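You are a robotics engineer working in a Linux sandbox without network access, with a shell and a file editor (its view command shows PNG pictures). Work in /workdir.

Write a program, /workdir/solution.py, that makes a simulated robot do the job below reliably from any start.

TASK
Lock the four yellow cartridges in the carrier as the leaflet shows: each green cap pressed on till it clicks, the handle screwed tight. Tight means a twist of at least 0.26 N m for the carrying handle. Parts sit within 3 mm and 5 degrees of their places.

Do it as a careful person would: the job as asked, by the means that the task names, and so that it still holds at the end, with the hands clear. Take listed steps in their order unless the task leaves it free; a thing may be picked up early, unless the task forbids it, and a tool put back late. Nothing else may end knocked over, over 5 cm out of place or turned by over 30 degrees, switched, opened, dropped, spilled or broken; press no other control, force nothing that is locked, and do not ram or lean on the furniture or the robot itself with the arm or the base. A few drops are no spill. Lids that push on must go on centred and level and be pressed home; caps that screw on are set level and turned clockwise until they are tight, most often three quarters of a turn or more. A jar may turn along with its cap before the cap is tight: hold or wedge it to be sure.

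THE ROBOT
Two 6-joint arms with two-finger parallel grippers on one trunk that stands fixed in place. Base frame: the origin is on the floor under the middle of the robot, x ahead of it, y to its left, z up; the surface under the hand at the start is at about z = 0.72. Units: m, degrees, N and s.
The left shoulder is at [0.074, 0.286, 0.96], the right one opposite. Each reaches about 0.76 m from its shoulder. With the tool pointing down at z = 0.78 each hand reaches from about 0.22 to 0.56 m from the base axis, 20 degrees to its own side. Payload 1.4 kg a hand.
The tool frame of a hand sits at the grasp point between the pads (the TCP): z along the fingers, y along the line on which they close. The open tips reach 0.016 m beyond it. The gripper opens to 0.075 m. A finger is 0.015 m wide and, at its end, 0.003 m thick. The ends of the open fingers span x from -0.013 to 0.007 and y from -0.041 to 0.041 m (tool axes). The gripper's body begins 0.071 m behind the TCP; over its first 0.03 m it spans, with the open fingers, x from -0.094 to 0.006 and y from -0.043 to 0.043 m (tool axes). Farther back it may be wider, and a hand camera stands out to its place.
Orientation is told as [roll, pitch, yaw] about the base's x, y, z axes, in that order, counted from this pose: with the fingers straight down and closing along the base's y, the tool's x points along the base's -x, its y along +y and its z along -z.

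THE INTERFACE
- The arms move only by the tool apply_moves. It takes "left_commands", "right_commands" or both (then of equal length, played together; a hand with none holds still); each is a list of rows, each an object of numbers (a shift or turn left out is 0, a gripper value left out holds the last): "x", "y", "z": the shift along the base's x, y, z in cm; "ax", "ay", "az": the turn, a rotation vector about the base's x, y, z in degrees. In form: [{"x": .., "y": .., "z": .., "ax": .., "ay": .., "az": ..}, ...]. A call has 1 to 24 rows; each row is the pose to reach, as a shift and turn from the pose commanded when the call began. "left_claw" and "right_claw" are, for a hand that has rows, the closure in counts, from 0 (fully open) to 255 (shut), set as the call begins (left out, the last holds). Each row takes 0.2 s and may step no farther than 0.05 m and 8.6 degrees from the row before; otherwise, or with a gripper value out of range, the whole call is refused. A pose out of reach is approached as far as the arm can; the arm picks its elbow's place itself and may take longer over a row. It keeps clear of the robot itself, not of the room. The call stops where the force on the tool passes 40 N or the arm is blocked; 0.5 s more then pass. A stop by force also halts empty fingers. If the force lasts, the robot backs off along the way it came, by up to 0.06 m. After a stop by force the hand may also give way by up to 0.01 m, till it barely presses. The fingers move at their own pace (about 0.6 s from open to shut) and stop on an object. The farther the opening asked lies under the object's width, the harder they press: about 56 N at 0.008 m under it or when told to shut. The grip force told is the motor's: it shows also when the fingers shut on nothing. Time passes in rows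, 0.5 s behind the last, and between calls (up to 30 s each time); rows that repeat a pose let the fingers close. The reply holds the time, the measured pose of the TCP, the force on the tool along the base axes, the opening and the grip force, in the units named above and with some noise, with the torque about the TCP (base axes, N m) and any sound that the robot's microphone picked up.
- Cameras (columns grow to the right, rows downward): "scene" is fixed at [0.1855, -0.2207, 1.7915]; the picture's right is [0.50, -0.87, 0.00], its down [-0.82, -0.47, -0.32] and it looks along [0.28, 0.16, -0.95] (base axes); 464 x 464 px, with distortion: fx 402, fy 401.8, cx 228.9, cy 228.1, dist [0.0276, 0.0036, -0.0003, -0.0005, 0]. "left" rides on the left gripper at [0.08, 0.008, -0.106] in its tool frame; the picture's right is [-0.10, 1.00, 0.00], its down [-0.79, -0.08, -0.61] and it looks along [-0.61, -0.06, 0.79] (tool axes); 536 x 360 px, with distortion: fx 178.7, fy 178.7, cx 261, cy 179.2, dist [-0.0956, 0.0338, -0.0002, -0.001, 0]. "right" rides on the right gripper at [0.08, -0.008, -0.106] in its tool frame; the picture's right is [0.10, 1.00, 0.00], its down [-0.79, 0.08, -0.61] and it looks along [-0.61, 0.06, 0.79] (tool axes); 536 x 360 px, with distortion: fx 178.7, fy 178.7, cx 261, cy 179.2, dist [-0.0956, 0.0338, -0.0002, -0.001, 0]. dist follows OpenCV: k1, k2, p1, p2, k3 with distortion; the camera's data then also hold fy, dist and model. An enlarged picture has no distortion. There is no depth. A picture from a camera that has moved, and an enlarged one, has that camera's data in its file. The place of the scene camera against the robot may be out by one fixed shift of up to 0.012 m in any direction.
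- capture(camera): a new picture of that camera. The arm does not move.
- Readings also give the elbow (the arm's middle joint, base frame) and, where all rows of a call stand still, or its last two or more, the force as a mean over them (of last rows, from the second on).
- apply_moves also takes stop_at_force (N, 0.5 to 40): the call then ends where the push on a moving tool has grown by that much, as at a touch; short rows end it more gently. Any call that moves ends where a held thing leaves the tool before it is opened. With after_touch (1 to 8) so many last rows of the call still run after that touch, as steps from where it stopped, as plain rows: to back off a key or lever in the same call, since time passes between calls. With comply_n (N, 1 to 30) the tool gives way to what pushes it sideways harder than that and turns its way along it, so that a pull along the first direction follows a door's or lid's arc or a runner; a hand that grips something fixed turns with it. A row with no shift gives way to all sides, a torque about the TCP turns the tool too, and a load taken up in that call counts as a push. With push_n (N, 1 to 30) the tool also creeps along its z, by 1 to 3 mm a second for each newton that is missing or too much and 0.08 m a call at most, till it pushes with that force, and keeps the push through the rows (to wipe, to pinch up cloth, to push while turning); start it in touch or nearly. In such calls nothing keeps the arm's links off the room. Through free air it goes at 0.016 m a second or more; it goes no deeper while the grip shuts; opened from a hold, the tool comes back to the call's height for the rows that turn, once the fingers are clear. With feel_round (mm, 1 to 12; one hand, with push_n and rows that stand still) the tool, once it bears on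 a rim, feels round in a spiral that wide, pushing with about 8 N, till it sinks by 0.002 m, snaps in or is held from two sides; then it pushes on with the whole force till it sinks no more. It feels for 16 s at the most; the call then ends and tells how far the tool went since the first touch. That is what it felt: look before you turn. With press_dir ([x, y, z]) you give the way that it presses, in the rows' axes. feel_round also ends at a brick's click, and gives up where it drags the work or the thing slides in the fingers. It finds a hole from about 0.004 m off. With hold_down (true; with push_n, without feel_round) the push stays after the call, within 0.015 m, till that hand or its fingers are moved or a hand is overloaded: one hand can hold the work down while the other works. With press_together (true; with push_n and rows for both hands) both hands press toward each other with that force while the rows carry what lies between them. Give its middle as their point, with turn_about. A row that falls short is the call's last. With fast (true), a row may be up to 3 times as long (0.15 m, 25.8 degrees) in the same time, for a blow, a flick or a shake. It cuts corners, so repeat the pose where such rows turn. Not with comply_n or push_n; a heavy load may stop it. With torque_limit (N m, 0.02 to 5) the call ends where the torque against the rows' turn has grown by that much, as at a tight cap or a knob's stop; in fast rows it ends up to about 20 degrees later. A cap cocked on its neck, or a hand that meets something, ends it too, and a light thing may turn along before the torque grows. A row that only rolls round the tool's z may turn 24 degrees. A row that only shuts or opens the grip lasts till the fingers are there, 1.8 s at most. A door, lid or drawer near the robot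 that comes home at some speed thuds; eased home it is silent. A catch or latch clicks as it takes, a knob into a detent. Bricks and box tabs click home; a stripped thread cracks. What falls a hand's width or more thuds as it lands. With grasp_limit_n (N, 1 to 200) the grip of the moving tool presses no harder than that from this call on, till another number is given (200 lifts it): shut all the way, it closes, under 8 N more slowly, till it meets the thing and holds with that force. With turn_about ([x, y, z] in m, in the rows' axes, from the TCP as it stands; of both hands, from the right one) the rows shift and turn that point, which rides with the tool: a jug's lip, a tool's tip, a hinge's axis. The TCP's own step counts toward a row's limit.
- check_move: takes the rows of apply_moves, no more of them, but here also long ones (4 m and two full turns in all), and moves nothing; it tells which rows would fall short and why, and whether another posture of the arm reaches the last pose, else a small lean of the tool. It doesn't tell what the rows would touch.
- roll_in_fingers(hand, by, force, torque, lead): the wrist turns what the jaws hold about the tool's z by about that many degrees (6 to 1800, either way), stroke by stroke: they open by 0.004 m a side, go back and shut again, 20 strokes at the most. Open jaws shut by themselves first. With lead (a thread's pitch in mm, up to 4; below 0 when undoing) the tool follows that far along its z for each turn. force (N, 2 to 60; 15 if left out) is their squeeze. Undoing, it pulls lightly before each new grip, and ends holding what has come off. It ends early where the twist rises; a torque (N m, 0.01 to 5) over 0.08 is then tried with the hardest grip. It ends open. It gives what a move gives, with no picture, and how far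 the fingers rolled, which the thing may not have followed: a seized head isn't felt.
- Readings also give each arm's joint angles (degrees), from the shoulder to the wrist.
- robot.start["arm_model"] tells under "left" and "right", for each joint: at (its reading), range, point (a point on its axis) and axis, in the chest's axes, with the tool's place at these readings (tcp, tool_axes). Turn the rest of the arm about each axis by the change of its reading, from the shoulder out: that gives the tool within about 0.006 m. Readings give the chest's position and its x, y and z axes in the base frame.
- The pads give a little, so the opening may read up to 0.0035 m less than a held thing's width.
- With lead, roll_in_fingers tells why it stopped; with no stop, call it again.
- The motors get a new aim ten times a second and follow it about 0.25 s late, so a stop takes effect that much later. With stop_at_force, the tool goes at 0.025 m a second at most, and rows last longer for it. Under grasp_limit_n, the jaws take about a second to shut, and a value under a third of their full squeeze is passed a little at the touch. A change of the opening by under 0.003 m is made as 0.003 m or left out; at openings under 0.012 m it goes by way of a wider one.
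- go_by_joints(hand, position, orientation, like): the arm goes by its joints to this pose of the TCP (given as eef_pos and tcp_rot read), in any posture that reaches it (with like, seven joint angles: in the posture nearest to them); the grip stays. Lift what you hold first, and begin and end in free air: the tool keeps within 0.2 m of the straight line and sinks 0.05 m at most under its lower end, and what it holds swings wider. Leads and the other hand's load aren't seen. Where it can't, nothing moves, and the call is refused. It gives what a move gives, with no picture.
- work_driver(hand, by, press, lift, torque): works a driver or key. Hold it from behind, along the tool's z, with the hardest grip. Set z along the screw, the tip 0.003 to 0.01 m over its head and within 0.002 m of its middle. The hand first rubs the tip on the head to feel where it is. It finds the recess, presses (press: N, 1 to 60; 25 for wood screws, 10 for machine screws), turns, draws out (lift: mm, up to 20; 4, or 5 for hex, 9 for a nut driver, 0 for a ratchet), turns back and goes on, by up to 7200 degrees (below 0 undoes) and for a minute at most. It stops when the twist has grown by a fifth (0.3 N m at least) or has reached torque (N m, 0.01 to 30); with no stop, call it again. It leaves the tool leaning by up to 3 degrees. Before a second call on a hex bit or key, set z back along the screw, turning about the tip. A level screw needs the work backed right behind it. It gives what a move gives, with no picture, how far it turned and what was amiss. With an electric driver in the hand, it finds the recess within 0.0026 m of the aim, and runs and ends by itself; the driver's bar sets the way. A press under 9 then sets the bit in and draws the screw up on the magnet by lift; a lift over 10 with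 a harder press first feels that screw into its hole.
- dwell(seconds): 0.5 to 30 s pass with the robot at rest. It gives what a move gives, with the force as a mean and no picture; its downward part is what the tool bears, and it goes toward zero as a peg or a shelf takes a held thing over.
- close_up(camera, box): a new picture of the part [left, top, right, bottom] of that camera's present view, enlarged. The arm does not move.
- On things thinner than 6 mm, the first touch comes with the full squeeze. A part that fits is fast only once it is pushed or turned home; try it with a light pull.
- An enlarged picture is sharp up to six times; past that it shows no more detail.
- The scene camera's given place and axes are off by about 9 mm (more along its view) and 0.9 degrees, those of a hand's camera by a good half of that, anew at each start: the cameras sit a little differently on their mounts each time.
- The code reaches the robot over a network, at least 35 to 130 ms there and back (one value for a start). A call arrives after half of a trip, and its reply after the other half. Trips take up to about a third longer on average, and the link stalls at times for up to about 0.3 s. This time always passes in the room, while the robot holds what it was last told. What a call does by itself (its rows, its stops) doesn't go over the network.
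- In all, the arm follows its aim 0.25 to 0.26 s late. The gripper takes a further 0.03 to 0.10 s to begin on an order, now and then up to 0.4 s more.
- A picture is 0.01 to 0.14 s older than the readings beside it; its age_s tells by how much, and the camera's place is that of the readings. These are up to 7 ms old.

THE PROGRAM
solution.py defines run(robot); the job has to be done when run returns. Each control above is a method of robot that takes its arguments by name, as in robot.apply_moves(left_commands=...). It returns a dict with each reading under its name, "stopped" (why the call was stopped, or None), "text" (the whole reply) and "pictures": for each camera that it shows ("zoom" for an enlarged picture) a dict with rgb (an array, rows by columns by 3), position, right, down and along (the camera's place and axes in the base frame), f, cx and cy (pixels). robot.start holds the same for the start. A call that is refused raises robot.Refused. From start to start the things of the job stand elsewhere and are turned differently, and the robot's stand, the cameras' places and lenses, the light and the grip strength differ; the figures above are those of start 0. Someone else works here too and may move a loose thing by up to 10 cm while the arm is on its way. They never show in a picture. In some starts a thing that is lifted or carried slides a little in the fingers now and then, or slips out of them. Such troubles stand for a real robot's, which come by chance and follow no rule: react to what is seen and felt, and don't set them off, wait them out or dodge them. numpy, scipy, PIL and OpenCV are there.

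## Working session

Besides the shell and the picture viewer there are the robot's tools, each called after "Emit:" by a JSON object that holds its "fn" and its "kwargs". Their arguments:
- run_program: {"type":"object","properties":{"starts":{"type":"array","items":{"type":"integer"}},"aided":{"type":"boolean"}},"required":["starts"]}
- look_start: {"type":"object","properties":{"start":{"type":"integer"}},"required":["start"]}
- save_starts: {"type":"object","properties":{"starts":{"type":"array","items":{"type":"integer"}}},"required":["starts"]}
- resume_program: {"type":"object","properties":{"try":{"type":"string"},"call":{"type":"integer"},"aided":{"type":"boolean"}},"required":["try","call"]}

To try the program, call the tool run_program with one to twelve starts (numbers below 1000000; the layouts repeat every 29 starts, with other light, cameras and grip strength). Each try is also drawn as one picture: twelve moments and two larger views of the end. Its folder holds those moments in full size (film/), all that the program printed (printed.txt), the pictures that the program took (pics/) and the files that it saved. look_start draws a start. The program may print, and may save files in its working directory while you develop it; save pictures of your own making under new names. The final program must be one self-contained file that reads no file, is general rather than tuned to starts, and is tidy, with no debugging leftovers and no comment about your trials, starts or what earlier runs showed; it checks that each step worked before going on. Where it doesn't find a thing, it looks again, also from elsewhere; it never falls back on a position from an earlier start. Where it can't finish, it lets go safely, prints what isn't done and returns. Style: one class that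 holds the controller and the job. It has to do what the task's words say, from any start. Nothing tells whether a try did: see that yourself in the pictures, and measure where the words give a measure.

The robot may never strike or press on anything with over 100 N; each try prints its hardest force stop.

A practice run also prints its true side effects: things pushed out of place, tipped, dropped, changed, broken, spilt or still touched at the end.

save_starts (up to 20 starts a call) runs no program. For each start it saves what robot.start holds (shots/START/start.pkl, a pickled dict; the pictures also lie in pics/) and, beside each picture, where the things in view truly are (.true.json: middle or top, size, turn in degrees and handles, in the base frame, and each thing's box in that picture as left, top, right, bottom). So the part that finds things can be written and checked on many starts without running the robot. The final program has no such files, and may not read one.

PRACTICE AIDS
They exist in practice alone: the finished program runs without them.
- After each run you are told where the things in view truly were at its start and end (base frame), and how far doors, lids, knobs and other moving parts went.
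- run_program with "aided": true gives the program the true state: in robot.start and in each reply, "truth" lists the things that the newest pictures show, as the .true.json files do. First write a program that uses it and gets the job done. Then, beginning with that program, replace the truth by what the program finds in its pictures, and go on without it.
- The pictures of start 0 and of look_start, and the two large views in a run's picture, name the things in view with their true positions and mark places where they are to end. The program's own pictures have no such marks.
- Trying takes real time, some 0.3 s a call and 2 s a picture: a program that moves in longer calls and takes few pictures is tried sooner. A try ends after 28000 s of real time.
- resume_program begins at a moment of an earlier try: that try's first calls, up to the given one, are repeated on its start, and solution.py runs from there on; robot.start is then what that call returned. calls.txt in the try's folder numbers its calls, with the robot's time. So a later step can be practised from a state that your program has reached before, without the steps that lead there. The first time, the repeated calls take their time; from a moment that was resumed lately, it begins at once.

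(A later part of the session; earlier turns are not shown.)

View /workdir/my/a.png

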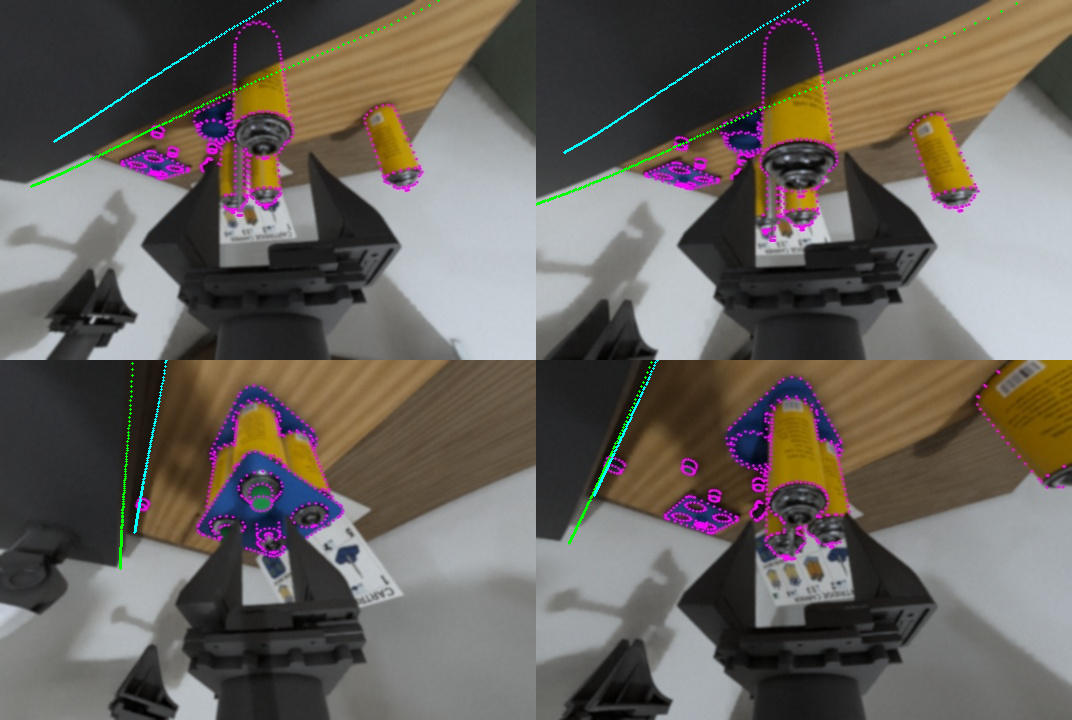

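```bash
cd /workdir/my/src; wc -l *; cat 10_head* 20_parts*
```

```text
  185 10_head.py
  157 20_parts.py
  235 30_vision.py
  228 40_core.py
  165 50_find.py
  188 60_move.py
  249 70_hands.py
  289 80_job.py
 1696 total
"""Lock four gas cartridges in their carrier: cartridges, yoke plate, stem caps, carrying handle.

The hand cameras match the outlines of the parts. One Kalman filter takes these matches and
keeps both the poses of the parts and the errors of the arms, so that all moves are planned in
true poses. Lengths are in metres and angles in radians; tables of dimensions are in millimetres.
"""
from functools import lru_cache
from itertools import product
from types import SimpleNamespace as Record

import cv2
import numpy as np
from numpy.linalg import inv, norm
from scipy.spatial import ConvexHull
from scipy.spatial.distance import cdist
from scipy.spatial.transform import Rotation

MM = 1e-3
DEG = np.pi / 180
X, Y, Z = range(3)
EYE = np.eye(4)
UP = np.array([0.0, 0.0, 1.0])


# ---------------------------------------------------------------- poses

def frame(place, axes=np.eye(3)):
    """Pose matrix; this and the other pose helpers also take stacks."""
    place = np.asarray(place, float)
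    pose = np.zeros(np.broadcast_shapes(place.shape[:-1], axes.shape[:-2]) + (4, 4))
    pose[..., :3, :3], pose[..., :3, 3], pose[..., 3, 3] = axes, place, 1
    return pose


def shift(x=0.0, y=0.0, z=0.0):
    return frame(np.stack(np.broadcast_arrays(x, y, z), -1))


def turn(axis, angle):
    pose = np.zeros(np.shape(angle) + (4, 4)) + EYE
    a, b = (axis + 1) % 3, (axis + 2) % 3
    pose[..., a, a] = pose[..., b, b] = np.cos(angle)
    pose[..., b, a], pose[..., a, b] = np.sin(angle), -np.sin(angle)
    return pose


def twist(step):
    """Pose for a step given as rotation vector and shift."""
    return frame(step[..., 3:], Rotation.from_rotvec(step[..., :3]).as_matrix())


def untwist(pose):
    return np.concatenate([Rotation.from_matrix(pose[..., :3, :3]).as_rotvec(), pose[..., :3, 3]], -1)


def adjoint(pose):
    """Matrix that rewrites a small step of this frame as a step of its parent frame."""
    axes = pose[:3, :3]
    return np.block([[axes, 0 * axes], [np.cross(pose[:3, 3], axes.T).T, axes]])


def apply(pose, points):
    return points @ np.swapaxes(pose[..., :3, :3], -1, -2) + pose[..., None, :3, 3]


def between(start, end, shares):
    """Poses on the straight way from start to end."""
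    return start @ twist(np.multiply.outer(shares, untwist(inv(start) @ end)))


def lean(pose):
    """Angle between the z axis of a pose and the vertical."""
    return np.arccos(np.clip(pose[..., 2, 2], -1, 1))


def heading(pose):
    return np.arctan2(pose[..., 1, 0], pose[..., 0, 0])


def pointing(yaw, tilt):
    """Tool axes with the fingers tilted from straight down toward the heading yaw."""
    return turn(Z, yaw) @ turn(Y, np.pi - tilt)


def bearing(tool):
    """The heading toward which the fingers are tilted."""
    return np.arctan2(-tool[0, 1], tool[1, 1])


def ramp(value, low, high):
    return np.clip((value - low) / (high - low), 0, 1)


# ---------------------------------------------------------------- the arms

SIDES = {"left": 1, "right": -1}
JOINTS = [((0, 0, 0), Z), ((0.02, 0, 0), Y), ((0, 0, 0.264), Y),
          ((0.245, 0, 0.06), Y), ((0.074, 0, 0), Z), ((0, 0, 0), X)]
FLANGE = shift(0.1663, 0, -0.044) @ turn(Y, 90 * DEG)
JOINT_LOW = np.array([-110, -70, -54, -84, -82, -113]) * DEG
JOINT_HIGH = np.array([110, 112, 80, 84, 82, 113]) * DEG
JOINT_LEVERS = np.array([0.45, 0.45, 0.4, 0.25, 0.2, 0.12])
LINK_MASSES = [(1, (0, 0, 0.13), 1.47), (2, (0.12, 0, 0.054), 0.98), (3, (0.05, 0, 0), 0.47),
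               (4, (0, 0, 0), 0.4), (6, (-0.044, 0, -0.09), 0.6)]
JOINT_STIFFNESS = np.array([80, 80, 80, 10, 10, 10])
MOST_LAG = 1.2 * DEG  # what friction can hold a joint back by; more means that the hand is touching something
FULL_OPENING = 75 * MM
PARKED = np.array([0, -20, 10, 75, 0, 0]) * DEG
OUTLOOKS = np.array([[-35, 15, -5, 70, 30, 30], [-55, 0, 20, 60, 40, 105], [-5, 20, -15, 75, 15, 90],
                     [-35, 20, -10, 60, -45, 10], [-25, 35, -30, 75, -40, -100]]) * DEG  # for the left arm

# What is unknown about an arm: joint offsets, joint softness (per N m), the seats of the
# shoulder and of the camera, and a small wander of the tool that fades as the arm moves.
OFFSETS, SOFTNESS, SHOULDER, MOUNT, WANDER = (slice(i, i + 6) for i in range(0, 30, 6))
ERROR_MEAN = np.r_[np.zeros(6), np.array([0, 0.04, 0.07, 0.25, 0.7, 0.7]) * DEG, np.zeros(18)]
ERROR_SPREAD = np.r_[np.array([0.3, 1, 1, 2.5, 2.5, 2.5, 0.01, 0.03, 0.04, 0.2, 0.4, 0.4]) * DEG,
                     np.repeat([0.3 * DEG, 7 * MM, 0.45 * DEG, 4 * MM, 0.15 * DEG, 0.6 * MM], 3)]


def link_poses(joints):
    """Poses of the six links and the tool in the shoulder's frame."""
    pose, poses = EYE, []
    for i, (offset, axis) in enumerate(JOINTS):
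        pose = pose @ frame(offset) @ turn(axis, joints[..., i])
        poses.append(pose)
    return np.stack(poses + [pose @ FLANGE], -3)


def joints_for(tool):
    """Joint angles that put the tool at a pose in the shoulder's frame; a straight elbow if too far."""
    wrist = tool @ inv(FLANGE)
    swing = np.arctan2(wrist[..., 1, 3], wrist[..., 0, 3])
    wrist = turn(Z, -swing) @ wrist
    pitch = np.arctan2(-wrist[..., 2, 0], wrist[..., 0, 0])
    out = wrist[..., 0, 3] - 0.02 - 0.074 * np.cos(pitch)
    up = wrist[..., 2, 3] + 0.074 * np.sin(pitch)
    upper, fore, span = 0.264, np.hypot(0.245, 0.06), np.hypot(out, up)
    rise = np.arctan2(out, up) - np.arccos(np.clip((upper ** 2 + span ** 2 - fore ** 2) / (2 * upper * span), -1, 1))
    dip = np.arctan2(upper * np.cos(rise) - up, out - upper * np.sin(rise)) + np.arctan2(0.06, 0.245)
    return np.stack([swing, rise, dip - rise, pitch - dip, np.arcsin(np.clip(wrist[..., 1, 0], -1, 1)),
                     np.arctan2(-wrist[..., 1, 2], wrist[..., 1, 1])], -1)


def joint_room(joints):
    """Angle by which the joints keep within their ranges."""
    return np.minimum(joints - JOINT_LOW, JOINT_HIGH - joints).min(-1)


def weight_torques(joints, masses):
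    """Torques on the joints from masses, each given as link, place on the link and mass."""
    links = link_poses(joints)
    axes = np.stack([links[..., i, :3, axis] for i, (_, axis) in enumerate(JOINTS)], -2)
    torques = 0
    for link, place, mass in masses:
        lever = apply(links[..., link, :, :], np.array([place])) - links[..., :6, :3, 3]
        moment = lever[..., 0] * axes[..., 1] - lever[..., 1] * axes[..., 0]
        torques = torques + 9.81 * mass * moment * (np.arange(6) <= link)
    return torques


@lru_cache(maxsize=64)
def arm_lumps(side, opening):
    """The convex lumps of an arm, from the shoulder out: each a link and balls (x, y, z, radius) that cover it."""
    finger = []
    for z in (14.5, 10, 5, 0, -6, -13, -21, -30, -40, -52):
        radius = np.interp(z, [-55, -15, 16], [11, 3, 1.5])
        back = np.interp(z - radius, [-60, -40, 16], [-94, -50, -6])
        across = np.linspace(back + radius, 6 - radius, 2 if z > 2 else 3 if z > -25 else 4)
        finger += [(x, opening / MM / 2 + radius, z, radius) for x in across]
    lumps = [(1, [(0, 0, z, 45) for z in (135, 178, 221, 264)]),
             (2, [(x, 0, 60, 38) for x in (20, 75, 130, 185, 245)]),
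             (3, [(35, 0, 30, 38), (74, 0, 60, 36), (74, 0, 15, 36)]),
             (6, [(89, 8 * side, -118, 21)] + [(x, 4 * side, -120, 9) for x in (0, 20, 40, 60)]),
             (6, [(-44, 0, z, 31) for z in (-100, -130, -160)]),
             (6, [(x, y, -75, 13) for x in (-84, -64, -44, -24, -4) for y in (-30, -10, 10, 30)]),
             (6, finger), (6, np.multiply(finger, [1, -1, 1, 1]))]
    return [(link, np.array(balls, float) * MM) for link, balls in lumps]


def wrap(balls, pose=EYE):
    """Convex hull of balls: its corners and its planes."""
    ways = np.array(list(product((-1, 1), repeat=3))) * 0.75
    hull = ConvexHull(apply(pose, (balls[:, None, :3] + (balls[:, None, 3:] + MM) * ways).reshape(-1, 3)))
    return hull.points[hull.vertices], hull.equations


# ---------------------------------------------------------------- the parts

OTHER, BLUE, GREEN, YELLOW, BLACK, STEEL = range(6)
TABLE_TOP, BOARD_TOP = 0.72, 0.735
BOARD_MIDDLE, BOARD_HALF = np.array([-0.02, 0]), np.array([0.165, 0.44])  # seen from the carrier
POCKETS = np.array([[40, -40], [40, 40], [-40, -40], [-40, 40]]) * MM


def lathe(profile, paint, at=EYE, smooth=()):
    """Solid of revolution from (radius, height) corners; the smooth corners show no edge."""
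    profile = np.array(profile, float) * MM
    return Record(profile=profile, paint=np.broadcast_to(paint, len(profile) - 1), at=at, smooth=smooth)


def plate(half, corner, thickness, hole=0):
    """Square plate with round corners and perhaps a hole over each pocket."""
    return Record(profile=None, half=half * MM, corner=corner * MM, top=thickness * MM, hole=hole * MM, at=EYE)


def block(half_x, half_y, low, high, corner=0, at=EYE):
    """Obstacle: a box whose upright edges are rounded."""
    return Record(half=np.array([half_x, half_y, (high - low) / 2]) * MM, corner=corner * MM,
                  at=at @ shift(z=(low + high) / 2 * MM))


def drum(radius, low, high, at=EYE):
    return block(radius, radius, low, high, radius, at)


def block_distance(box, points):
    """Signed distance from a block of points given in its own frame."""
    over = np.abs(points) - box.half
    x, y, z = over[..., 0] + box.corner, over[..., 1] + box.corner, over[..., 2]
    side = np.hypot(np.maximum(x, 0), np.maximum(y, 0)) + np.minimum(np.maximum(x, y), 0) - box.corner
    return np.hypot(np.maximum(side, 0), np.maximum(z, 0)) + np.minimum(np.maximum(side, z), 0)


def block_skin(box):
    """Points spread over the surface of a block."""
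    grid = np.array(list(product(*(np.linspace(-1, 1, max(2, int(2 * half / 0.02) + 2)) for half in box.half))))
    points = grid[np.abs(grid).max(1) == 1] * box.half
    core = np.clip(points[:, :2], box.corner - box.half[:2], box.half[:2] - box.corner)
    out = points[:, :2] - core
    points[:, :2] = core + out * np.minimum(1, box.corner / (norm(out, axis=1, keepdims=True) + 1e-9))
    return apply(box.at, points)


def block_hull(box):
    """Points on a block and the planes that bound it."""
    skin = block_skin(box)
    return skin, np.unique(ConvexHull(skin).equations.round(6), axis=0)


def part(name, colour, middle, mass, solids, blocks, rests):
    """A kind of part; rests are its stable poses over a point of a flat top, the usual one first."""
    return Record(name=name, colour=colour, middle=np.array([0, 0, middle * MM]), mass=mass, solids=solids,
                  blocks=blocks, rests=rests, skin=np.vstack([block_skin(box) for box in blocks]))


def lying(height, tilt, middle):
    return shift(z=height * MM) @ turn(X, tilt * DEG) @ shift(z=-middle * MM)


BAR = shift(z=40.5 * MM) @ turn(Y, 90 * DEG)
CARRIER = part(
    "carrier", BLUE, 20, 0.5,
    [plate(82.3, 30, 7.4), lathe([(9, 7.4), (9, 180), (3.8, 180), (3.8, 216), (0, 216)], STEEL)]
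    + [lathe([(38.6, 7.4), (38.6, 28.8), (35.5, 28.8), (33.9, 26.3), (33.9, 7.4)], BLUE, shift(*at), smooth=(2,))
       for at in POCKETS],
    [block(81, 81, 0, 30, 35), drum(9, 0, 180), drum(4.5, 180, 216)], [EYE])
CARTRIDGE = part(
    "cartridge", YELLOW, 85, 0.39,
    [lathe([(0, 0), (33, 0), (33, 3), (32.55, 3), (32.55, 158.6), (33.2, 158.6), (33.2, 163), (29, 165), (24, 173),
            (16, 178), (19.5, 180), (16.5, 182), (5.5, 182), (5.5, 184), (2, 184), (2, 191), (0, 191)],
           [STEEL] * 3 + [YELLOW] + [STEEL] * 12)],
    [drum(33, 0, 166), drum(21, 166, 182), drum(4, 182, 191)], [EYE, lying(33, 90, 85)])
YOKE = part(
    "yoke plate", BLUE, 6, 0.12,
    [plate(75, 14, 4, 24.4), lathe([(14.9, 4), (14.9, 26), (4.5, 26), (4.5, 0)], BLUE)],
    [block(75, 75, 0, 4, 13), drum(15, 4, 26)], [shift(z=10 * MM)])
CAP = part(
    "cap", GREEN, 9, 0.005,
    [lathe([(0, 0), (12.4, 0), (12.4, 1), (10.9, 16.4), (0, 16.4)], GREEN, smooth=(2,))],
    [drum(12.4, 0, 17)], [EYE, lying(16.8, 180, 0), lying(11.7, 95, 8)])
HANDLE = part(
    "handle", BLACK, 25, 0.04,
    [lathe([(0, 0), (16, 0), (16, 14.3), (10.7, 14.3), (10.7, 36), (0, 36)], BLACK),
     lathe([(0, -29), (7.2, -29), (8.7, -27.5), (8.7, 27.5), (7.2, 29), (0, 29)], BLACK, BAR)],
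    [drum(16, 0, 14), drum(11, 14, 40), drum(8.5, -29, 29, BAR)], [lying(12.6, 103, 25), EYE])


ASIDES = np.array([radius * turn(Z, angle * DEG)[:2, 0] for radius, angles in
                   ((0, [0]), (1, [180, 60, 300, 120, 240, 0]), (1.8, [150, 210, 90, 270, 30, 330])) for angle in angles])
YAWS = turn(Z, np.arange(36) * 10 * DEG)


def grasp_at(height, tilt, slide):
    """Pose of a tool that closes along a part's x axis, at a height, with that spot a slide beyond the TCP."""
    return shift(z=height * MM) @ turn(Z, 90 * DEG) @ pointing(0, tilt * DEG) @ shift(z=-slide * MM)


def opening_for(width):
    return min(width + 22 * MM, FULL_OPENING)


def holds(kind, approach, period, choices):
    """Give a part its grasps, each a width, a height, a tilt, a slide and a cost. It looks alike every period of YAWS."""
    kind.approach, kind.period = approach * MM, period
    kind.yaws = np.arange(len(YAWS)) % (period if kind is HANDLE else 1) == 0
    kept = []
    for width, *place, cost in choices:
        grasp = grasp_at(*place)
        balls = np.vstack([balls for _, balls in arm_lumps(1, opening_for(width * MM))[3:]])
        balls[:, 1] -= np.where(balls[:, 2] > -0.06, np.sign(balls[:, 1]), 0) * (opening_for(width * MM) - width * MM) / 2
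        gaps = np.min([block_distance(box, apply(inv(box.at) @ grasp, balls[:, :3])) for box in kind.blocks], 0)
        if (gaps - balls[:, 3] > np.where(balls[:, 2] > -0.06, -1, 7) * MM).all():
            kept.append((grasp, width * MM, cost))
    kind.grasps, kind.widths, kind.costs = map(np.array, zip(*kept))


holds(CARTRIDGE, 85, 1, [(65, height, tilt, 0, abs(height - 142) / 60 + min(abs(tilt - 25) / 70, 1) ** 2)
                         for height in (148, 138, 120, 100, 85, 65, 45, 30) for tilt in range(-150, 151, 10)
                         if height > 110 and -50 <= tilt <= 100 or 70 < height < 110 or height < 70 and tilt > 110])
holds(YOKE, 55, 9, [(30, 17, tilt, slide, (tilt / 60) ** 2 + slide / 20) for slide in (5, 8) for tilt in range(-20, 51, 5)])
holds(CAP, 55, 1, [(23, 13, tilt, 11, (tilt / 40) ** 2) for tilt in range(-70, 71, 5)]
      + [(23, 9, tilt, 12, 2) for tilt in range(-175, 181, 5) if abs(tilt) > 35])
holds(HANDLE, 60, 18, [(width, height, tilt, slide, (tilt / 90) ** 2 + slide / 10)
                       for width, height, slide in ((58, 40.5, 7), (58, 40.5, 12), (58, 40.5, 14), (32, 7, 10))
                       for tilt in range(-170, 171, 10)])



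def seats(kind, places, height, hover, entry, entered, within, spacing, cant=0):
    """Give a part its seats on the carrier, and the heights over them: to hover, of first touch, once in, once home.

    The spacing is that of its tries; with a cant it is put in leaning outward, so that its rim finds the hole.
    """
    kind.seats = [shift(*place, height * MM) for place in places]
    kind.hover, kind.entry, kind.entered, kind.within = np.array([hover, entry, entered, within]) * MM
    kind.spacing, kind.cant = spacing * MM, cant * DEG


seats(CARTRIDGE, POCKETS, 7.4, 40, 26, 18.5, 5.5, 1.5, cant=5)
seats(YOKE, [(0, 0)], 180, 48, 37, 3, 3, 1.5)
seats(CAP, POCKETS, 189, 24, 11, 4.5, 4.5, 1.5)
seats(HANDLE, [(0, 0)], 211, 17, 5, 2.5, 2.5, 1.2)
NUDGES = np.array([[-1.5, 0], [2, 0], [-4, 0], [0, 2.5], [0, -2.5]]) * MM  # outward and sideways
LIFT = shift(z=0.03)
SURROUNDINGS = [block(1000, 1000, -100, -15), block(*BOARD_HALF / MM, -15, 0),  # table and board
                block(8, 87, 0, 12, at=shift(-0.019, -0.335)), block(8, 87, 0, 12, at=shift(0.119, -0.335)),  # rails
                block(100, 270, -20, 290, at=shift(0.185, -0.22) @ turn(Y, 20 * DEG) @ shift(0.1)),  # leaflet
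                block(600, 50, 0, 2000, at=shift(y=-0.545))]  # wall
LEAFLET = (CARTRIDGE, YOKE, CAP, HANDLE)
MOST_SETBACKS = 14
THREAD_PITCH, THREAD_LENGTH = 1.25 * MM, 5 * MM
SNUG_TORQUE, TIGHT_TORQUE = 0.35, 0.6  # N m; well over the 0.26 asked for, as the joints' friction blurs them
```

```bash
cd /workdir/my/src; cat 30_vision* 40_core*
```

```text
# ---------------------------------------------------------------- pictures

def likeness(rgb):
    """How much each white-balanced pixel looks like each paint, from 0 to 1."""
    red, green, blue = np.moveaxis(rgb, -1, 0)
    total = red + green + blue + 12
    warm, leafy = (red - blue) / total, (green - (red + blue) / 2) / total
    is_blue = ramp(-warm - leafy, 0.05, 0.2)
    is_green = ramp(leafy - 0.5 * warm, 0.04, 0.2)
    is_yellow = ramp(warm + 3 * leafy, 0.31, 0.5) * ramp(warm, 0.1, 0.25)
    is_grey = ramp(np.abs(warm) + np.abs(leafy), 0.125, 0.065)
    return np.stack([0 * total, is_blue, is_green, is_yellow, is_grey * ramp(total, 350, 250), is_grey], -1)


def project(view, points):
    """Pixels of points given in the camera's frame; far outside the picture if the lens can't see them."""
    depth = np.maximum(points[..., 2], 1e-4)
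    x, y = points[..., 0] / depth, points[..., 1] / depth
    r2 = np.minimum(x * x + y * y, 9)
    k1, k2, p1, p2, k3 = view.distortion
    gain = 1 + r2 * (k1 + r2 * (k2 + r2 * k3))
    x, y = x * gain + 2 * p1 * x * y + p2 * (r2 + 2 * x * x), y * gain + p1 * (r2 + 2 * y * y) + 2 * p2 * x * y
    return np.clip(np.stack([x, y], -1) * view.focal + view.centre, -9000, 9000)


def sample(image, pixels, border=cv2.BORDER_REPLICATE):
    return cv2.remap(image, pixels.astype(np.float32), None, cv2.INTER_LINEAR, borderMode=border)


def ray_hits(solid, eye, rays):
    """Multiple of each ray at which it first meets a solid (all in the solid's frame), and the paint there."""
    with np.errstate(all="ignore"):
        if solid.profile is None:
            depth = (np.array([0, solid.top]) - eye[2]) / rays[:, 2:]
            spot = np.abs(eye[:2] + depth[..., None] * rays[:, None, :2])
            inside = norm(np.maximum(spot - solid.half + solid.corner, 0), axis=2) < solid.corner
            inside &= (norm(spot - POCKETS[1], axis=2) >= solid.hole) & (depth > 0)
            return np.where(inside, depth, np.inf).min(1), np.full(len(rays), BLUE)
        (r0, z0), (r1, z1) = solid.profile[:-1].T, solid.profile[1:].T
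        flat = z0 == z1
        slope = np.where(flat, 0, (r1 - r0) / (z1 - z0))
        rise, radius = rays[:, 2:], r0 + slope * (eye[2] - z0)
        square, mixed = (rays[:, :2] ** 2).sum(1, keepdims=True), rays[:, :2] @ eye[:2, None]
        a, b = square - (slope * rise) ** 2, mixed - radius * slope * rise
        root = np.sqrt(b * b - a * (eye[:2] @ eye[:2] - radius ** 2))
        depth = np.full(a.shape, np.inf)
        for hit in ((-b - root) / a, (-b + root) / a):
            z = eye[2] + hit * rise
            depth = np.where(((z - z0) * (z - z1) <= 0) & (hit > 0) & (hit < depth), hit, depth)
        hit = (z0 - eye[2]) / rise
        r = np.sqrt(eye[:2] @ eye[:2] + 2 * hit * mixed + hit * hit * square)
        depth = np.where(flat, np.where(((r - r0) * (r - r1) <= 0) & (hit > 0), hit, np.inf), depth)
        return depth.min(1), solid.paint[depth.argmin(1)]


def cast(scene, rays):
    """First hits of rays from the origin in a scene of (pose, part) pairs: depths and paints."""
    depth, paint = np.full(len(rays), np.inf), np.full(len(rays), OTHER)
    ways = rays / norm(rays, axis=1, keepdims=True)
    for pose, kind in scene:
        middle = apply(pose, kind.skin.mean(0))[0]
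        size = norm(kind.skin - kind.skin.mean(0), axis=1).max() + 5 * MM
        near = np.flatnonzero(middle @ middle - (ways @ middle) ** 2 < size ** 2)
        for solid in kind.solids if len(near) else ():
            back = inv(pose @ solid.at)
            hit, colour = ray_hits(solid, back[:3, 3], rays[near] @ back[:3, :3].T)
            paint[near] = np.where(hit < depth[near], colour, paint[near])
            depth[near] = np.minimum(hit, depth[near])
    return depth, paint


def ring(radius, step):
    count = int(np.clip(2 * np.pi * radius / step, 16, 120))
    return turn(Z, (np.arange(count) + 0.5) * 2 * np.pi / count)[:, :3, 0]


def edge_rows(points, along, outward, paint):
    return np.column_stack([*np.broadcast_arrays(points, along, outward), np.broadcast_to(paint, len(points))])


def plate_edges(solid, eye, step):
    """Edges of a plate as seen from eye, in rows of point, direction, outward direction and paint."""
    straight = solid.half - solid.corner
    round_ = ring(solid.corner, step)
    points, normals = [round_ * solid.corner + np.sign(round_) * straight], [round_]
    line = np.linspace(-straight, straight, int(2 * straight / step) + 2)[:, None]
    for out in turn(Z, np.arange(4) * 90 * DEG)[:, :3, 0]:
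        points.append(out * solid.half + line * np.cross(UP, out))
        normals.append(out + 0 * line)
    for pocket in POCKETS if solid.hole else ():
        points.append(ring(solid.hole, step) * solid.hole + [*pocket, 0])
        normals.append(-ring(solid.hole, step))
    points, normals = np.vstack(points), np.vstack(normals)
    upper = (((eye - points) * normals).sum(1) > 0) != (eye[2] > solid.top)
    points[:, 2] = upper * solid.top
    return edge_rows(points, np.cross(UP, normals), normals + np.outer(2 * upper - 1, UP), BLUE)


def lathe_edges(solid, eye, step):
    """Edges of a solid of revolution as seen from eye, in the same rows."""
    corners, paint, rows = solid.profile, solid.paint, []
    slopes = np.diff(corners, axis=0) / norm(np.diff(corners, axis=0), axis=1, keepdims=True)
    normals = slopes[:, ::-1] * [1, -1]

    def swept(out, pair):
        return out * pair[..., :1] + UP * pair[..., 1:]

    for i in range(1, len(slopes)):
        out = ring(corners[i, 0], step)
        points, along = swept(out, corners[i]), np.cross(UP, out)
        before, after = swept(out, normals[i - 1]), swept(out, normals[i])
        see_before, see_after = (((eye - points) * normal).sum(1) > 0 for normal in (before, after))
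        convex = normals[i - 1] @ slopes[i] < 0
        if convex:
            rim = edge_rows(points, along, before + after, np.where(see_before, paint[i - 1], paint[i]))
            rows.append(rim[see_before != see_after])
        if paint[i - 1] != paint[i]:
            k, way, seen = (i, -1, see_after) if paint[i - 1] == STEEL else (i - 1, 1, see_before)
            border = edge_rows(points, along, way * swept(out, slopes[k]), paint[k])
            rows.append(border[see_before & see_after if convex else seen])
        elif convex and i not in solid.smooth and paint[i] != STEEL:
            rows.append(edge_rows(points, along, before, paint[i])[see_before & see_after])
    for i in np.flatnonzero(normals[:, 0] > 0.2):
        cosine = normals[i] @ (corners[i] - [0, eye[2]]) / (normals[i, 0] * norm(eye[:2]) + 1e-12)
        count = round(norm(corners[i + 1] - corners[i]) / step)
        line = corners[i] + np.outer(np.arange(count) + 0.5, corners[i + 1] - corners[i]) / max(count, 1)
        for way in (1, -1) if abs(cosine) < 1 else ():
            out = turn(Z, np.arctan2(eye[1], eye[0]) + way * np.arccos(cosine))[:3, 0]
            rows.append(edge_rows(swept(out, line), swept(out, slopes[i]), swept(out, normals[i]), paint[i]))
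    return np.vstack(rows)


def visible_edges(view, pose, kind, scene, hulls):
    """Points on the edges that a part should show, with their pixels and outward normals.

    The part's pose, the scene and the hulls of the robot are given in the camera's frame.
    """
    step = 6 * max(norm(apply(pose, kind.middle)), 0.08) / view.focal[0]
    rows = []
    for solid in kind.solids:
        edges = (plate_edges if solid.profile is None else lathe_edges)(solid, inv(pose @ solid.at)[:3, 3], step)
        edges[:, :9] = (edges[:, :9].reshape(-1, 3) @ solid.at[:3, :3].T).reshape(-1, 9)
        edges[:, :3] += solid.at[:3, 3]
        rows.append(edges)
    rows = np.vstack(rows)
    pixels = project(view, apply(pose, rows[:, :3]))
    rows = rows[((pixels > 4) & (pixels < np.array(view.image.shape[1::-1]) - 5)).all(1)]
    points, paint = apply(pose, rows[:, :3]), rows[:, 9].astype(int)
    pixels, distance = project(view, points), norm(points, axis=1)
    along, outward = (project(view, points + 1e-4 * rows[:, i:i + 3] @ pose[:3, :3].T) - pixels for i in (3, 6))
    normals = along[:, ::-1] * [1, -1] / (norm(along, axis=1, keepdims=True) + 1e-12)
    normals *= np.where((normals * outward).sum(1, keepdims=True) < 0, -1, 1)
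    aside = np.c_[normals, 0 * distance] * points[:, 2:] / view.focal[0] * 1.5
    depth, met = (found.reshape(2, -1) for found in cast(scene, np.vstack([points + aside, points - aside])))
    keep = depth[0] * distance > distance - 5 * MM - 2 * norm(aside, axis=1)
    keep &= (depth[1] * distance > distance - 60 * MM) & (met[1] == paint)
    keep &= (met[0] != paint) | (paint == BLUE) | (paint == GREEN)
    for _, planes in hulls:
        toward = (points + aside) @ planes[:, :3].T + 1e-12
        crossing = -planes[:, 3] / toward
        enter, leave = np.where(toward < 0, crossing, 0).max(1), np.where(toward > 0, crossing, np.inf).min(1)
        keep &= (enter > leave) | ((enter > 1) & (paint < BLACK))
    return Record(points=rows[keep, :3], pixels=pixels[keep], normals=normals[keep], paint=paint[keep],
                  inner=(met[0] == paint)[keep])


def seek_edges(view, edges, reach):
    """For each edge point, the offset along its normal of the best edge in the picture, and its strength."""
    steps = np.arange(-int(reach) - 4, int(reach) + 5)
    line = edges.pixels[:, None] + steps[:, None] * edges.normals[:, None]
    along = edges.normals[:, None, ::-1] * [1, -1]
    colours = sum(sample(view.image, line + aside * along) for aside in (-1.5, 0, 1.5)) / 3
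    change = norm(colours[:, 4:-2] - colours[:, 2:-4], axis=2)
    contrast = change / (colours[:, 3:-3].mean(2) + 20)
    like = np.take_along_axis(likeness(colours), edges.paint[:, None, None], 2)[..., 0]
    fits = np.where(edges.inner[:, None], like[:, :-6] * like[:, 6:], np.clip(like[:, :-6] - like[:, 6:], 0, 1))
    peak = np.pad((change[:, 1:-1] >= change[:, 2:]) & (change[:, 1:-1] > change[:, :-2]), ((0, 0), (1, 1)))
    strength, steps = ramp(contrast, 0, 0.12) * fits * peak, steps[3:-3]
    score = strength * (0.3 + 0.7 * ramp(contrast, 0, 0.5)) * np.exp(-(steps / reach) ** 2)
    row, best = np.arange(len(score)), score.argmax(1).clip(1, len(steps) - 2)
    low, mid, high = (change[row, best + i] for i in (-1, 0, 1))
    return steps[best] + np.clip(0.5 * (low - high) / (low - 2 * mid + high - 1e-6), -0.5, 0.5), strength[row, best]


def slide_edges(view, edges, colour, reach):
    """Shift in pixels that lays the whole outline best over a patch of its colour."""
    outer = ~edges.inner & (edges.paint == colour)
    pixels, normals = edges.pixels[outer], edges.normals[outer]
    if not len(pixels):
        return np.zeros(2)
    shifts = np.array(list(product(np.linspace(-reach, reach, 25), repeat=2)))
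    like, band = np.ascontiguousarray(view.like[..., colour]), max(2, reach / 12)
    score = sum(way * sample(like, pixels - way * band * normals + shifts[:, None]).mean(1) for way in (1, -1))
    return shifts[(score - 0.05 * (shifts ** 2).sum(1) / reach ** 2).argmax()]


def edge_slopes(view, pose, edges):
    """Pixels by which the edge points move outward with a step of the part, and with its seeming swell."""
    points = apply(pose, edges.points)
    moved = project(view, points[:, None] + 1e-5 * pose[:3, :3].T) - project(view, points)[:, None]
    slope = (moved * edges.normals[:, None]).sum(2) / 1e-5
    swell = np.hypot(0.3, 0.2 * MM * norm(slope, axis=1)) * ~edges.inner
    return np.c_[np.cross(edges.points, slope), slope, swell]


def edge_information(pose, slopes, offsets, weights):
    """What edge offsets tell of a part's pose, allowing for swell and for flaws of the model."""
    sight = inv(pose)[:3, 3]
    flaws = np.diag(np.repeat([0.15 * DEG, 0.2 * MM], 3) ** 2)
    flaws[3:, 3:] += np.outer(sight, sight) * 0.004 ** 2
    nuisance = np.c_[slopes[:, :6] @ np.linalg.cholesky(flaws), slopes[:, 6]]
    both = np.c_[nuisance, slopes[:, :6], offsets]
    gram = both.T @ (both * weights[:, None])
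    gram = gram[7:, 7:] - gram[7:, :7] @ np.linalg.solve(gram[:7, :7] + np.eye(7), gram[:7, 7:])
    return gram[:6, :6], gram[:6, 6]


CELL = 3 * MM
TABLE_CELLS = np.stack(np.meshgrid(np.arange(0.13, 0.86, CELL), np.arange(-0.54, 0.62, CELL), indexing="ij"), -1)


def footprints(kind, rest):
    """Headings of a part at rest, each with a filter that answers to its patch on a map of the table."""
    reach = int(norm(apply(rest, kind.skin)[:, :2], axis=1).max() / CELL) + 6
    cells = np.stack(np.meshgrid(*[np.arange(-reach, reach + 1) * CELL] * 2, indexing="ij"), -1)
    rays = np.c_[cells.reshape(-1, 2), np.full(cells.size // 2, -9.0)]
    level = lean(rest) % np.pi < DEG
    span = 360 if not level else 1 if kind.solids[0].profile is not None else 90
    for angle in (np.arange(0, span, 10) - 40) * DEG:
        paint = cast([(shift(z=-9.0) @ turn(Z, angle) @ rest, kind)], rays)[1].reshape(cells.shape[:2])
        inside = (paint != OTHER if level else paint == kind.colour).astype(np.uint8)
        around = cv2.dilate(inside, np.ones((9, 9))) - cv2.dilate(inside, np.ones((3, 3)))
        yield angle, (inside / inside.sum() - 0.7 * around / around.sum()).astype(np.float32)


# ---------------------------------------------------------------- the job

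class CarrierJob:
    """The controller of both arms and the job that it does."""

    def __init__(self, robot):
        self.robot, self.random = robot, np.random.default_rng(0)
        self.arms = []
        for i, (name, side) in enumerate(SIDES.items()):
            shoulder = shift(*robot.start["chest position"]) @ shift(0.06, 0.3 * side)
            self.arms.append(Record(name=name, side=side, slots=slice(30 * i, 30 * i + 30), shoulder=shoulder,
                                    errors=ERROR_MEAN.copy(), load=(6, UP, 0), aim=None, lag=0, held=None,
                                    width=0, match=0, origin=None, white=np.ones(3), view=None))
        self.covariance = np.diag(np.tile(ERROR_SPREAD, 2) ** 2)
        self.things, self.lost = [], []
        for kind in [CARRIER] + [CARTRIDGE] * 4 + [YOKE] + [CAP] * 4 + [HANDLE]:
            count = len(self.covariance)
            self.covariance = np.pad(self.covariance, (0, 6))
            self.lost.append(Record(slots=slice(count, count + 6), kind=kind, pose=EYE, on=None,
                                    seat=None, match=None, shown=0, zone=[]))
        self.carrier, self.board = self.lost[0], None
        self.clicked, self.screwed, self.tight = False, 0, False
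        self.body = [block(300, 440, 0, 860, at=shift(-0.135)), drum(50, 860, 1800, shift(-0.1)),
                     *(drum(50, -100, 20, arm.shoulder) for arm in self.arms)]
        self.furniture = [block(400, 700, 0, 950, at=shift(0.6))]
        self.read(robot.start)
        for arm in self.arms:
            arm.aim = arm.reading

    # ------------------------------------------------------------ where arms and things truly are

    def read(self, reply):
        """Take the readings of a reply."""
        self.reply = reply
        self.clicked |= any(sound in (reply.get("heard") or "") for sound in ("snap", "click"))
        for arm in self.arms:
            axes = Rotation.from_euler("xyz", reply[arm.name + "_tcp_rot"], degrees=True).as_matrix()
            arm.reading = frame(reply[arm.name + "_eef_pos"], axes) @ pointing(0, 0)
            joints = joints_for(inv(arm.shoulder) @ arm.reading)
            if arm.aim is not None:
                self.fade_wander(arm, np.abs(joints - arm.joints) @ JOINT_LEVERS)
            arm.joints, arm.opening = joints, reply[arm.name + "_width"]

    def fade_wander(self, arm, travel):
        kept, slots = np.exp(-travel / 0.2), np.arange(arm.slots.start, arm.slots.stop)[WANDER]
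        arm.errors[WANDER] *= kept
        self.covariance[slots] *= kept
        self.covariance[:, slots] *= kept
        self.covariance[slots, slots] += (1 - kept ** 2) * ERROR_SPREAD[WANDER] ** 2

    def true_joints(self, arm):
        sag = arm.errors[SOFTNESS] * weight_torques(arm.joints, LINK_MASSES + [arm.load])
        return arm.joints + arm.errors[OFFSETS] + sag

    def true_links(self, arm, joints):
        links = arm.shoulder @ twist(arm.errors[SHOULDER]) @ link_poses(joints)
        links[..., 6, :, :] = links[..., 6, :, :] @ twist(arm.errors[WANDER])
        return links

    def tool(self, arm):
        return self.true_links(arm, self.true_joints(arm))[6]

    def solve(self, arm, tool):
        """True joint angles for true poses of the tool."""
        return joints_for(inv(arm.shoulder @ twist(arm.errors[SHOULDER])) @ tool @ inv(twist(arm.errors[WANDER])))

    def tool_with_slopes(self, arm, joints, load, mount=None):
        """True pose of the tool, or of the camera on its mount, and how it changes with the unknowns."""
        errors = arm.errors + np.vstack([np.zeros(30), 1e-6 * np.eye(30)])
        joints = joints + errors[:, OFFSETS] + errors[:, SOFTNESS] * weight_torques(joints, LINK_MASSES + [load])
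        poses = arm.shoulder @ twist(errors[:, SHOULDER]) @ link_poses(joints)[:, 6] @ twist(errors[:, WANDER])
        if mount is not None:
            poses = poses @ mount @ twist(errors[:, MOUNT])
        slopes = np.zeros((6, len(self.covariance)))
        slopes[:, arm.slots] = untwist(inv(poses[0]) @ poses[1:]).T / 1e-6
        return poses[0], slopes

    def pose_with_slopes(self, thing):
        """True pose of a thing, which may ride on an arm or on the carrier, and its slopes."""
        if thing.on is None:
            under, slopes = EYE, np.zeros((6, len(self.covariance)))
        elif thing.on in self.arms:
            under, slopes = self.tool_with_slopes(thing.on, thing.on.joints, thing.on.load)
        else:
            under, slopes = self.pose_with_slopes(thing.on)
        slopes = adjoint(inv(thing.pose)) @ slopes
        slopes[:, thing.slots] += np.eye(6)
        return under @ thing.pose, slopes

    def pose(self, thing):
        if thing.on in self.arms:
            return self.tool(thing.on) @ thing.pose
        return thing.pose if thing.on is None else self.pose(thing.on) @ thing.pose

    def middle(self, thing):
        return apply(self.pose(thing), thing.kind.middle)[0]

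    def believe(self, thing, on, pose, turns, shifts, pivot=None):
        """Start afresh with a thing's pose on its support, with spreads (degrees, mm) along the support's axes."""
        thing.on, thing.pose = on, pose
        self.covariance[thing.slots] = self.covariance[:, thing.slots] = 0
        self.doubt(thing, turns, shifts, pivot)

    def doubt(self, thing, turns, shifts, pivot=None):
        pivot = apply(thing.pose, thing.kind.middle)[0] if pivot is None else pivot
        spread = adjoint(inv(thing.pose) @ frame(pivot)) * np.r_[np.multiply(turns, DEG), np.multiply(shifts, MM)]
        self.covariance[thing.slots, thing.slots] += spread @ spread.T

    def correct(self, step):
        for arm in self.arms:
            arm.errors = arm.errors + step[arm.slots]
        for thing in self.things:
            thing.pose = thing.pose @ twist(step[thing.slots])

    # ------------------------------------------------------------ looking

    def balls(self, arm, joints=None, opening=None):
        """Middles and radii of the balls that cover an arm."""
        links = self.true_links(arm, self.true_joints(arm) if joints is None else joints)
        lumps = arm_lumps(arm.side, arm.opening if opening is None else opening)
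        middles = np.concatenate([apply(links[..., link, :, :], balls[:, :3]) for link, balls in lumps], -2)
        return middles, np.concatenate([balls[:, 3] for _, balls in lumps])

    def other(self, arm):
        return self.arms[arm is self.arms[0]]

    def camera(self, view):
        return self.tool_with_slopes(view.arm, view.joints, view.load, view.mount)

    def picture(self, arm, box=None):
        """A new view of a hand camera, whole or enlarged."""
        if box is None:
            shot = self.robot.capture(camera=arm.name)["pictures"][arm.name]
        else:
            shot = self.robot.close_up(camera=arm.name, box=[int(edge) for edge in box])["pictures"]["zoom"]
        axes = Rotation.from_matrix(np.c_[shot["right"], shot["down"], shot["along"]]).as_matrix()
        image = cv2.GaussianBlur(np.asarray(shot["rgb"] / arm.white, np.float32), (0, 0), 0.8)
        other = self.other(arm)
        links = self.true_links(other, self.true_joints(other))
        view = Record(arm=arm, joints=arm.joints, load=arm.load, image=image, like=likeness(image),
                      mount=inv(arm.reading) @ frame(shot["position"], axes),
                      focal=np.array([shot["f"], shot.get("fy") or shot["f"]]),
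                      centre=np.array([shot["cx"], shot["cy"]]),
                      distortion=np.zeros(5) if shot.get("dist") is None else shot["dist"],
                      hand=[wrap(balls) for _, balls in arm_lumps(arm.side, arm.opening)[-4:]],
                      beside=[wrap(balls, links[link]) for link, balls in arm_lumps(other.side, other.opening)]
                      + [block_hull(self.body[0])])
        arm.view = view if box is None else arm.view
        return view

    def balance_white(self, view):
        """Take the camera's colour cast from the grey fingers."""
        mask = np.zeros(view.image.shape[:2], np.uint8)
        for corners, _ in self.robot_in(view, EYE)[2:4]:
            cv2.fillConvexPoly(mask, cv2.convexHull(project(view, corners).astype(np.int32)), 1)
        grey = view.image[cv2.erode(mask, np.ones((25, 25))) > 0] + 0.1
        view.arm.white = view.arm.white * np.median(grey / grey.mean(1, keepdims=True), 0)

    def robot_in(self, view, camera):
        """The hulls of the robot that may hide things in a view, in the camera's frame."""
        mount = view.mount @ twist(view.arm.errors[MOUNT])
        return [(apply(inv(eye), corners), planes @ eye)
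                for eye, hulls in ((mount, view.hand), (camera, view.beside)) for corners, planes in hulls]

    def sightings(self, view, things):
        """For each of the things in a view: its pose seen from the camera, the slopes of that, its edges."""
        camera, camera_slopes = self.camera(view)
        scene = [(inv(camera) @ self.pose(thing), thing.kind) for thing in self.things]
        hulls, found = self.robot_in(view, camera), []
        for thing in things:
            pose, slopes = self.pose_with_slopes(thing)
            pose = inv(camera) @ pose
            edges = visible_edges(view, pose, thing.kind, scene, hulls)
            if len(edges.points) >= 8:
                found.append(Record(thing=thing, pose=pose, edges=edges, edge_slopes=edge_slopes(view, pose, edges),
                                    slopes=slopes - adjoint(inv(pose)) @ camera_slopes))
        return found

    def measure(self, view, sighting, stage):
        """Seek the edges of a sighting, from stage to stage in a narrower band."""
        edges, outward = sighting.edges, sighting.edge_slopes[:, :6] @ sighting.slopes
        spread = np.sqrt(((outward @ self.covariance) * outward).sum(1).mean())
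        sighting.finest = 2.5 + 0.6 * MM * np.median(norm(sighting.edge_slopes[:, 3:6], axis=1))
        sighting.reach = max(sighting.finest, min(3 * spread + 1, 45) * 0.55 ** stage)
        if stage == 0 and sighting.reach > 8:
            sighting.offsets = edges.normals @ slide_edges(view, edges, sighting.thing.kind.colour, sighting.reach)
            sighting.strength = np.full(len(edges.points), 0.5)
        else:
            sighting.offsets, sighting.strength = seek_edges(view, edges, sighting.reach)
        sighting.misses = sighting.offsets

    def absorb(self, view, things):
        """Iterated Kalman update from a view. Leaves in each thing the share of its outline that matched."""
        count = len(self.covariance)
        moved, last = np.zeros(count), False
        for thing in things:
            thing.match = None
        for stage in range(9):
            sightings = self.sightings(view, things)
            for seen in sightings:
                self.measure(view, seen, stage)
                if last:
                    hits = (seen.strength > 0.25) & (np.abs(seen.offsets) < 0.55 * seen.finest)
                    outer = ~seen.edges.inner * np.where(seen.edges.paint == STEEL, 0.3, 1)
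                    seen.thing.match = hits @ outer / outer.sum() if outer.sum() > 6 else None
                    seen.thing.shown = outer.sum()
            if last:
                sightings = [seen for seen in sightings if (seen.thing.match or 0) > 0.45]
            for softness in (1, 0.6, 0.45):
                information, pull = np.zeros((count, count)), np.zeros(count)
                for seen in sightings:
                    weights = seen.strength / (1 + (seen.misses / (softness * seen.reach)) ** 2) ** 2
                    weights = weights * np.where(seen.edges.paint == STEEL, 0.3, 1) * (3 / seen.reach) ** 2
                    square, line = edge_information(seen.pose, seen.edge_slopes, seen.offsets, weights)
                    information += seen.slopes.T @ square @ seen.slopes
                    pull += seen.slopes.T @ line
                gain = np.linalg.solve(np.eye(count) + self.covariance @ information, self.covariance)
                step = gain @ (pull + information @ moved) - moved
                for seen in sightings:
                    seen.misses = seen.offsets - seen.edge_slopes[:, :6] @ seen.slopes @ step
            self.correct(step)
            moved += step
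            if last:
                break
            last = stage == 7 or all(seen.reach <= seen.finest for seen in sightings)
        self.covariance = (gain + gain.T) / 2
```

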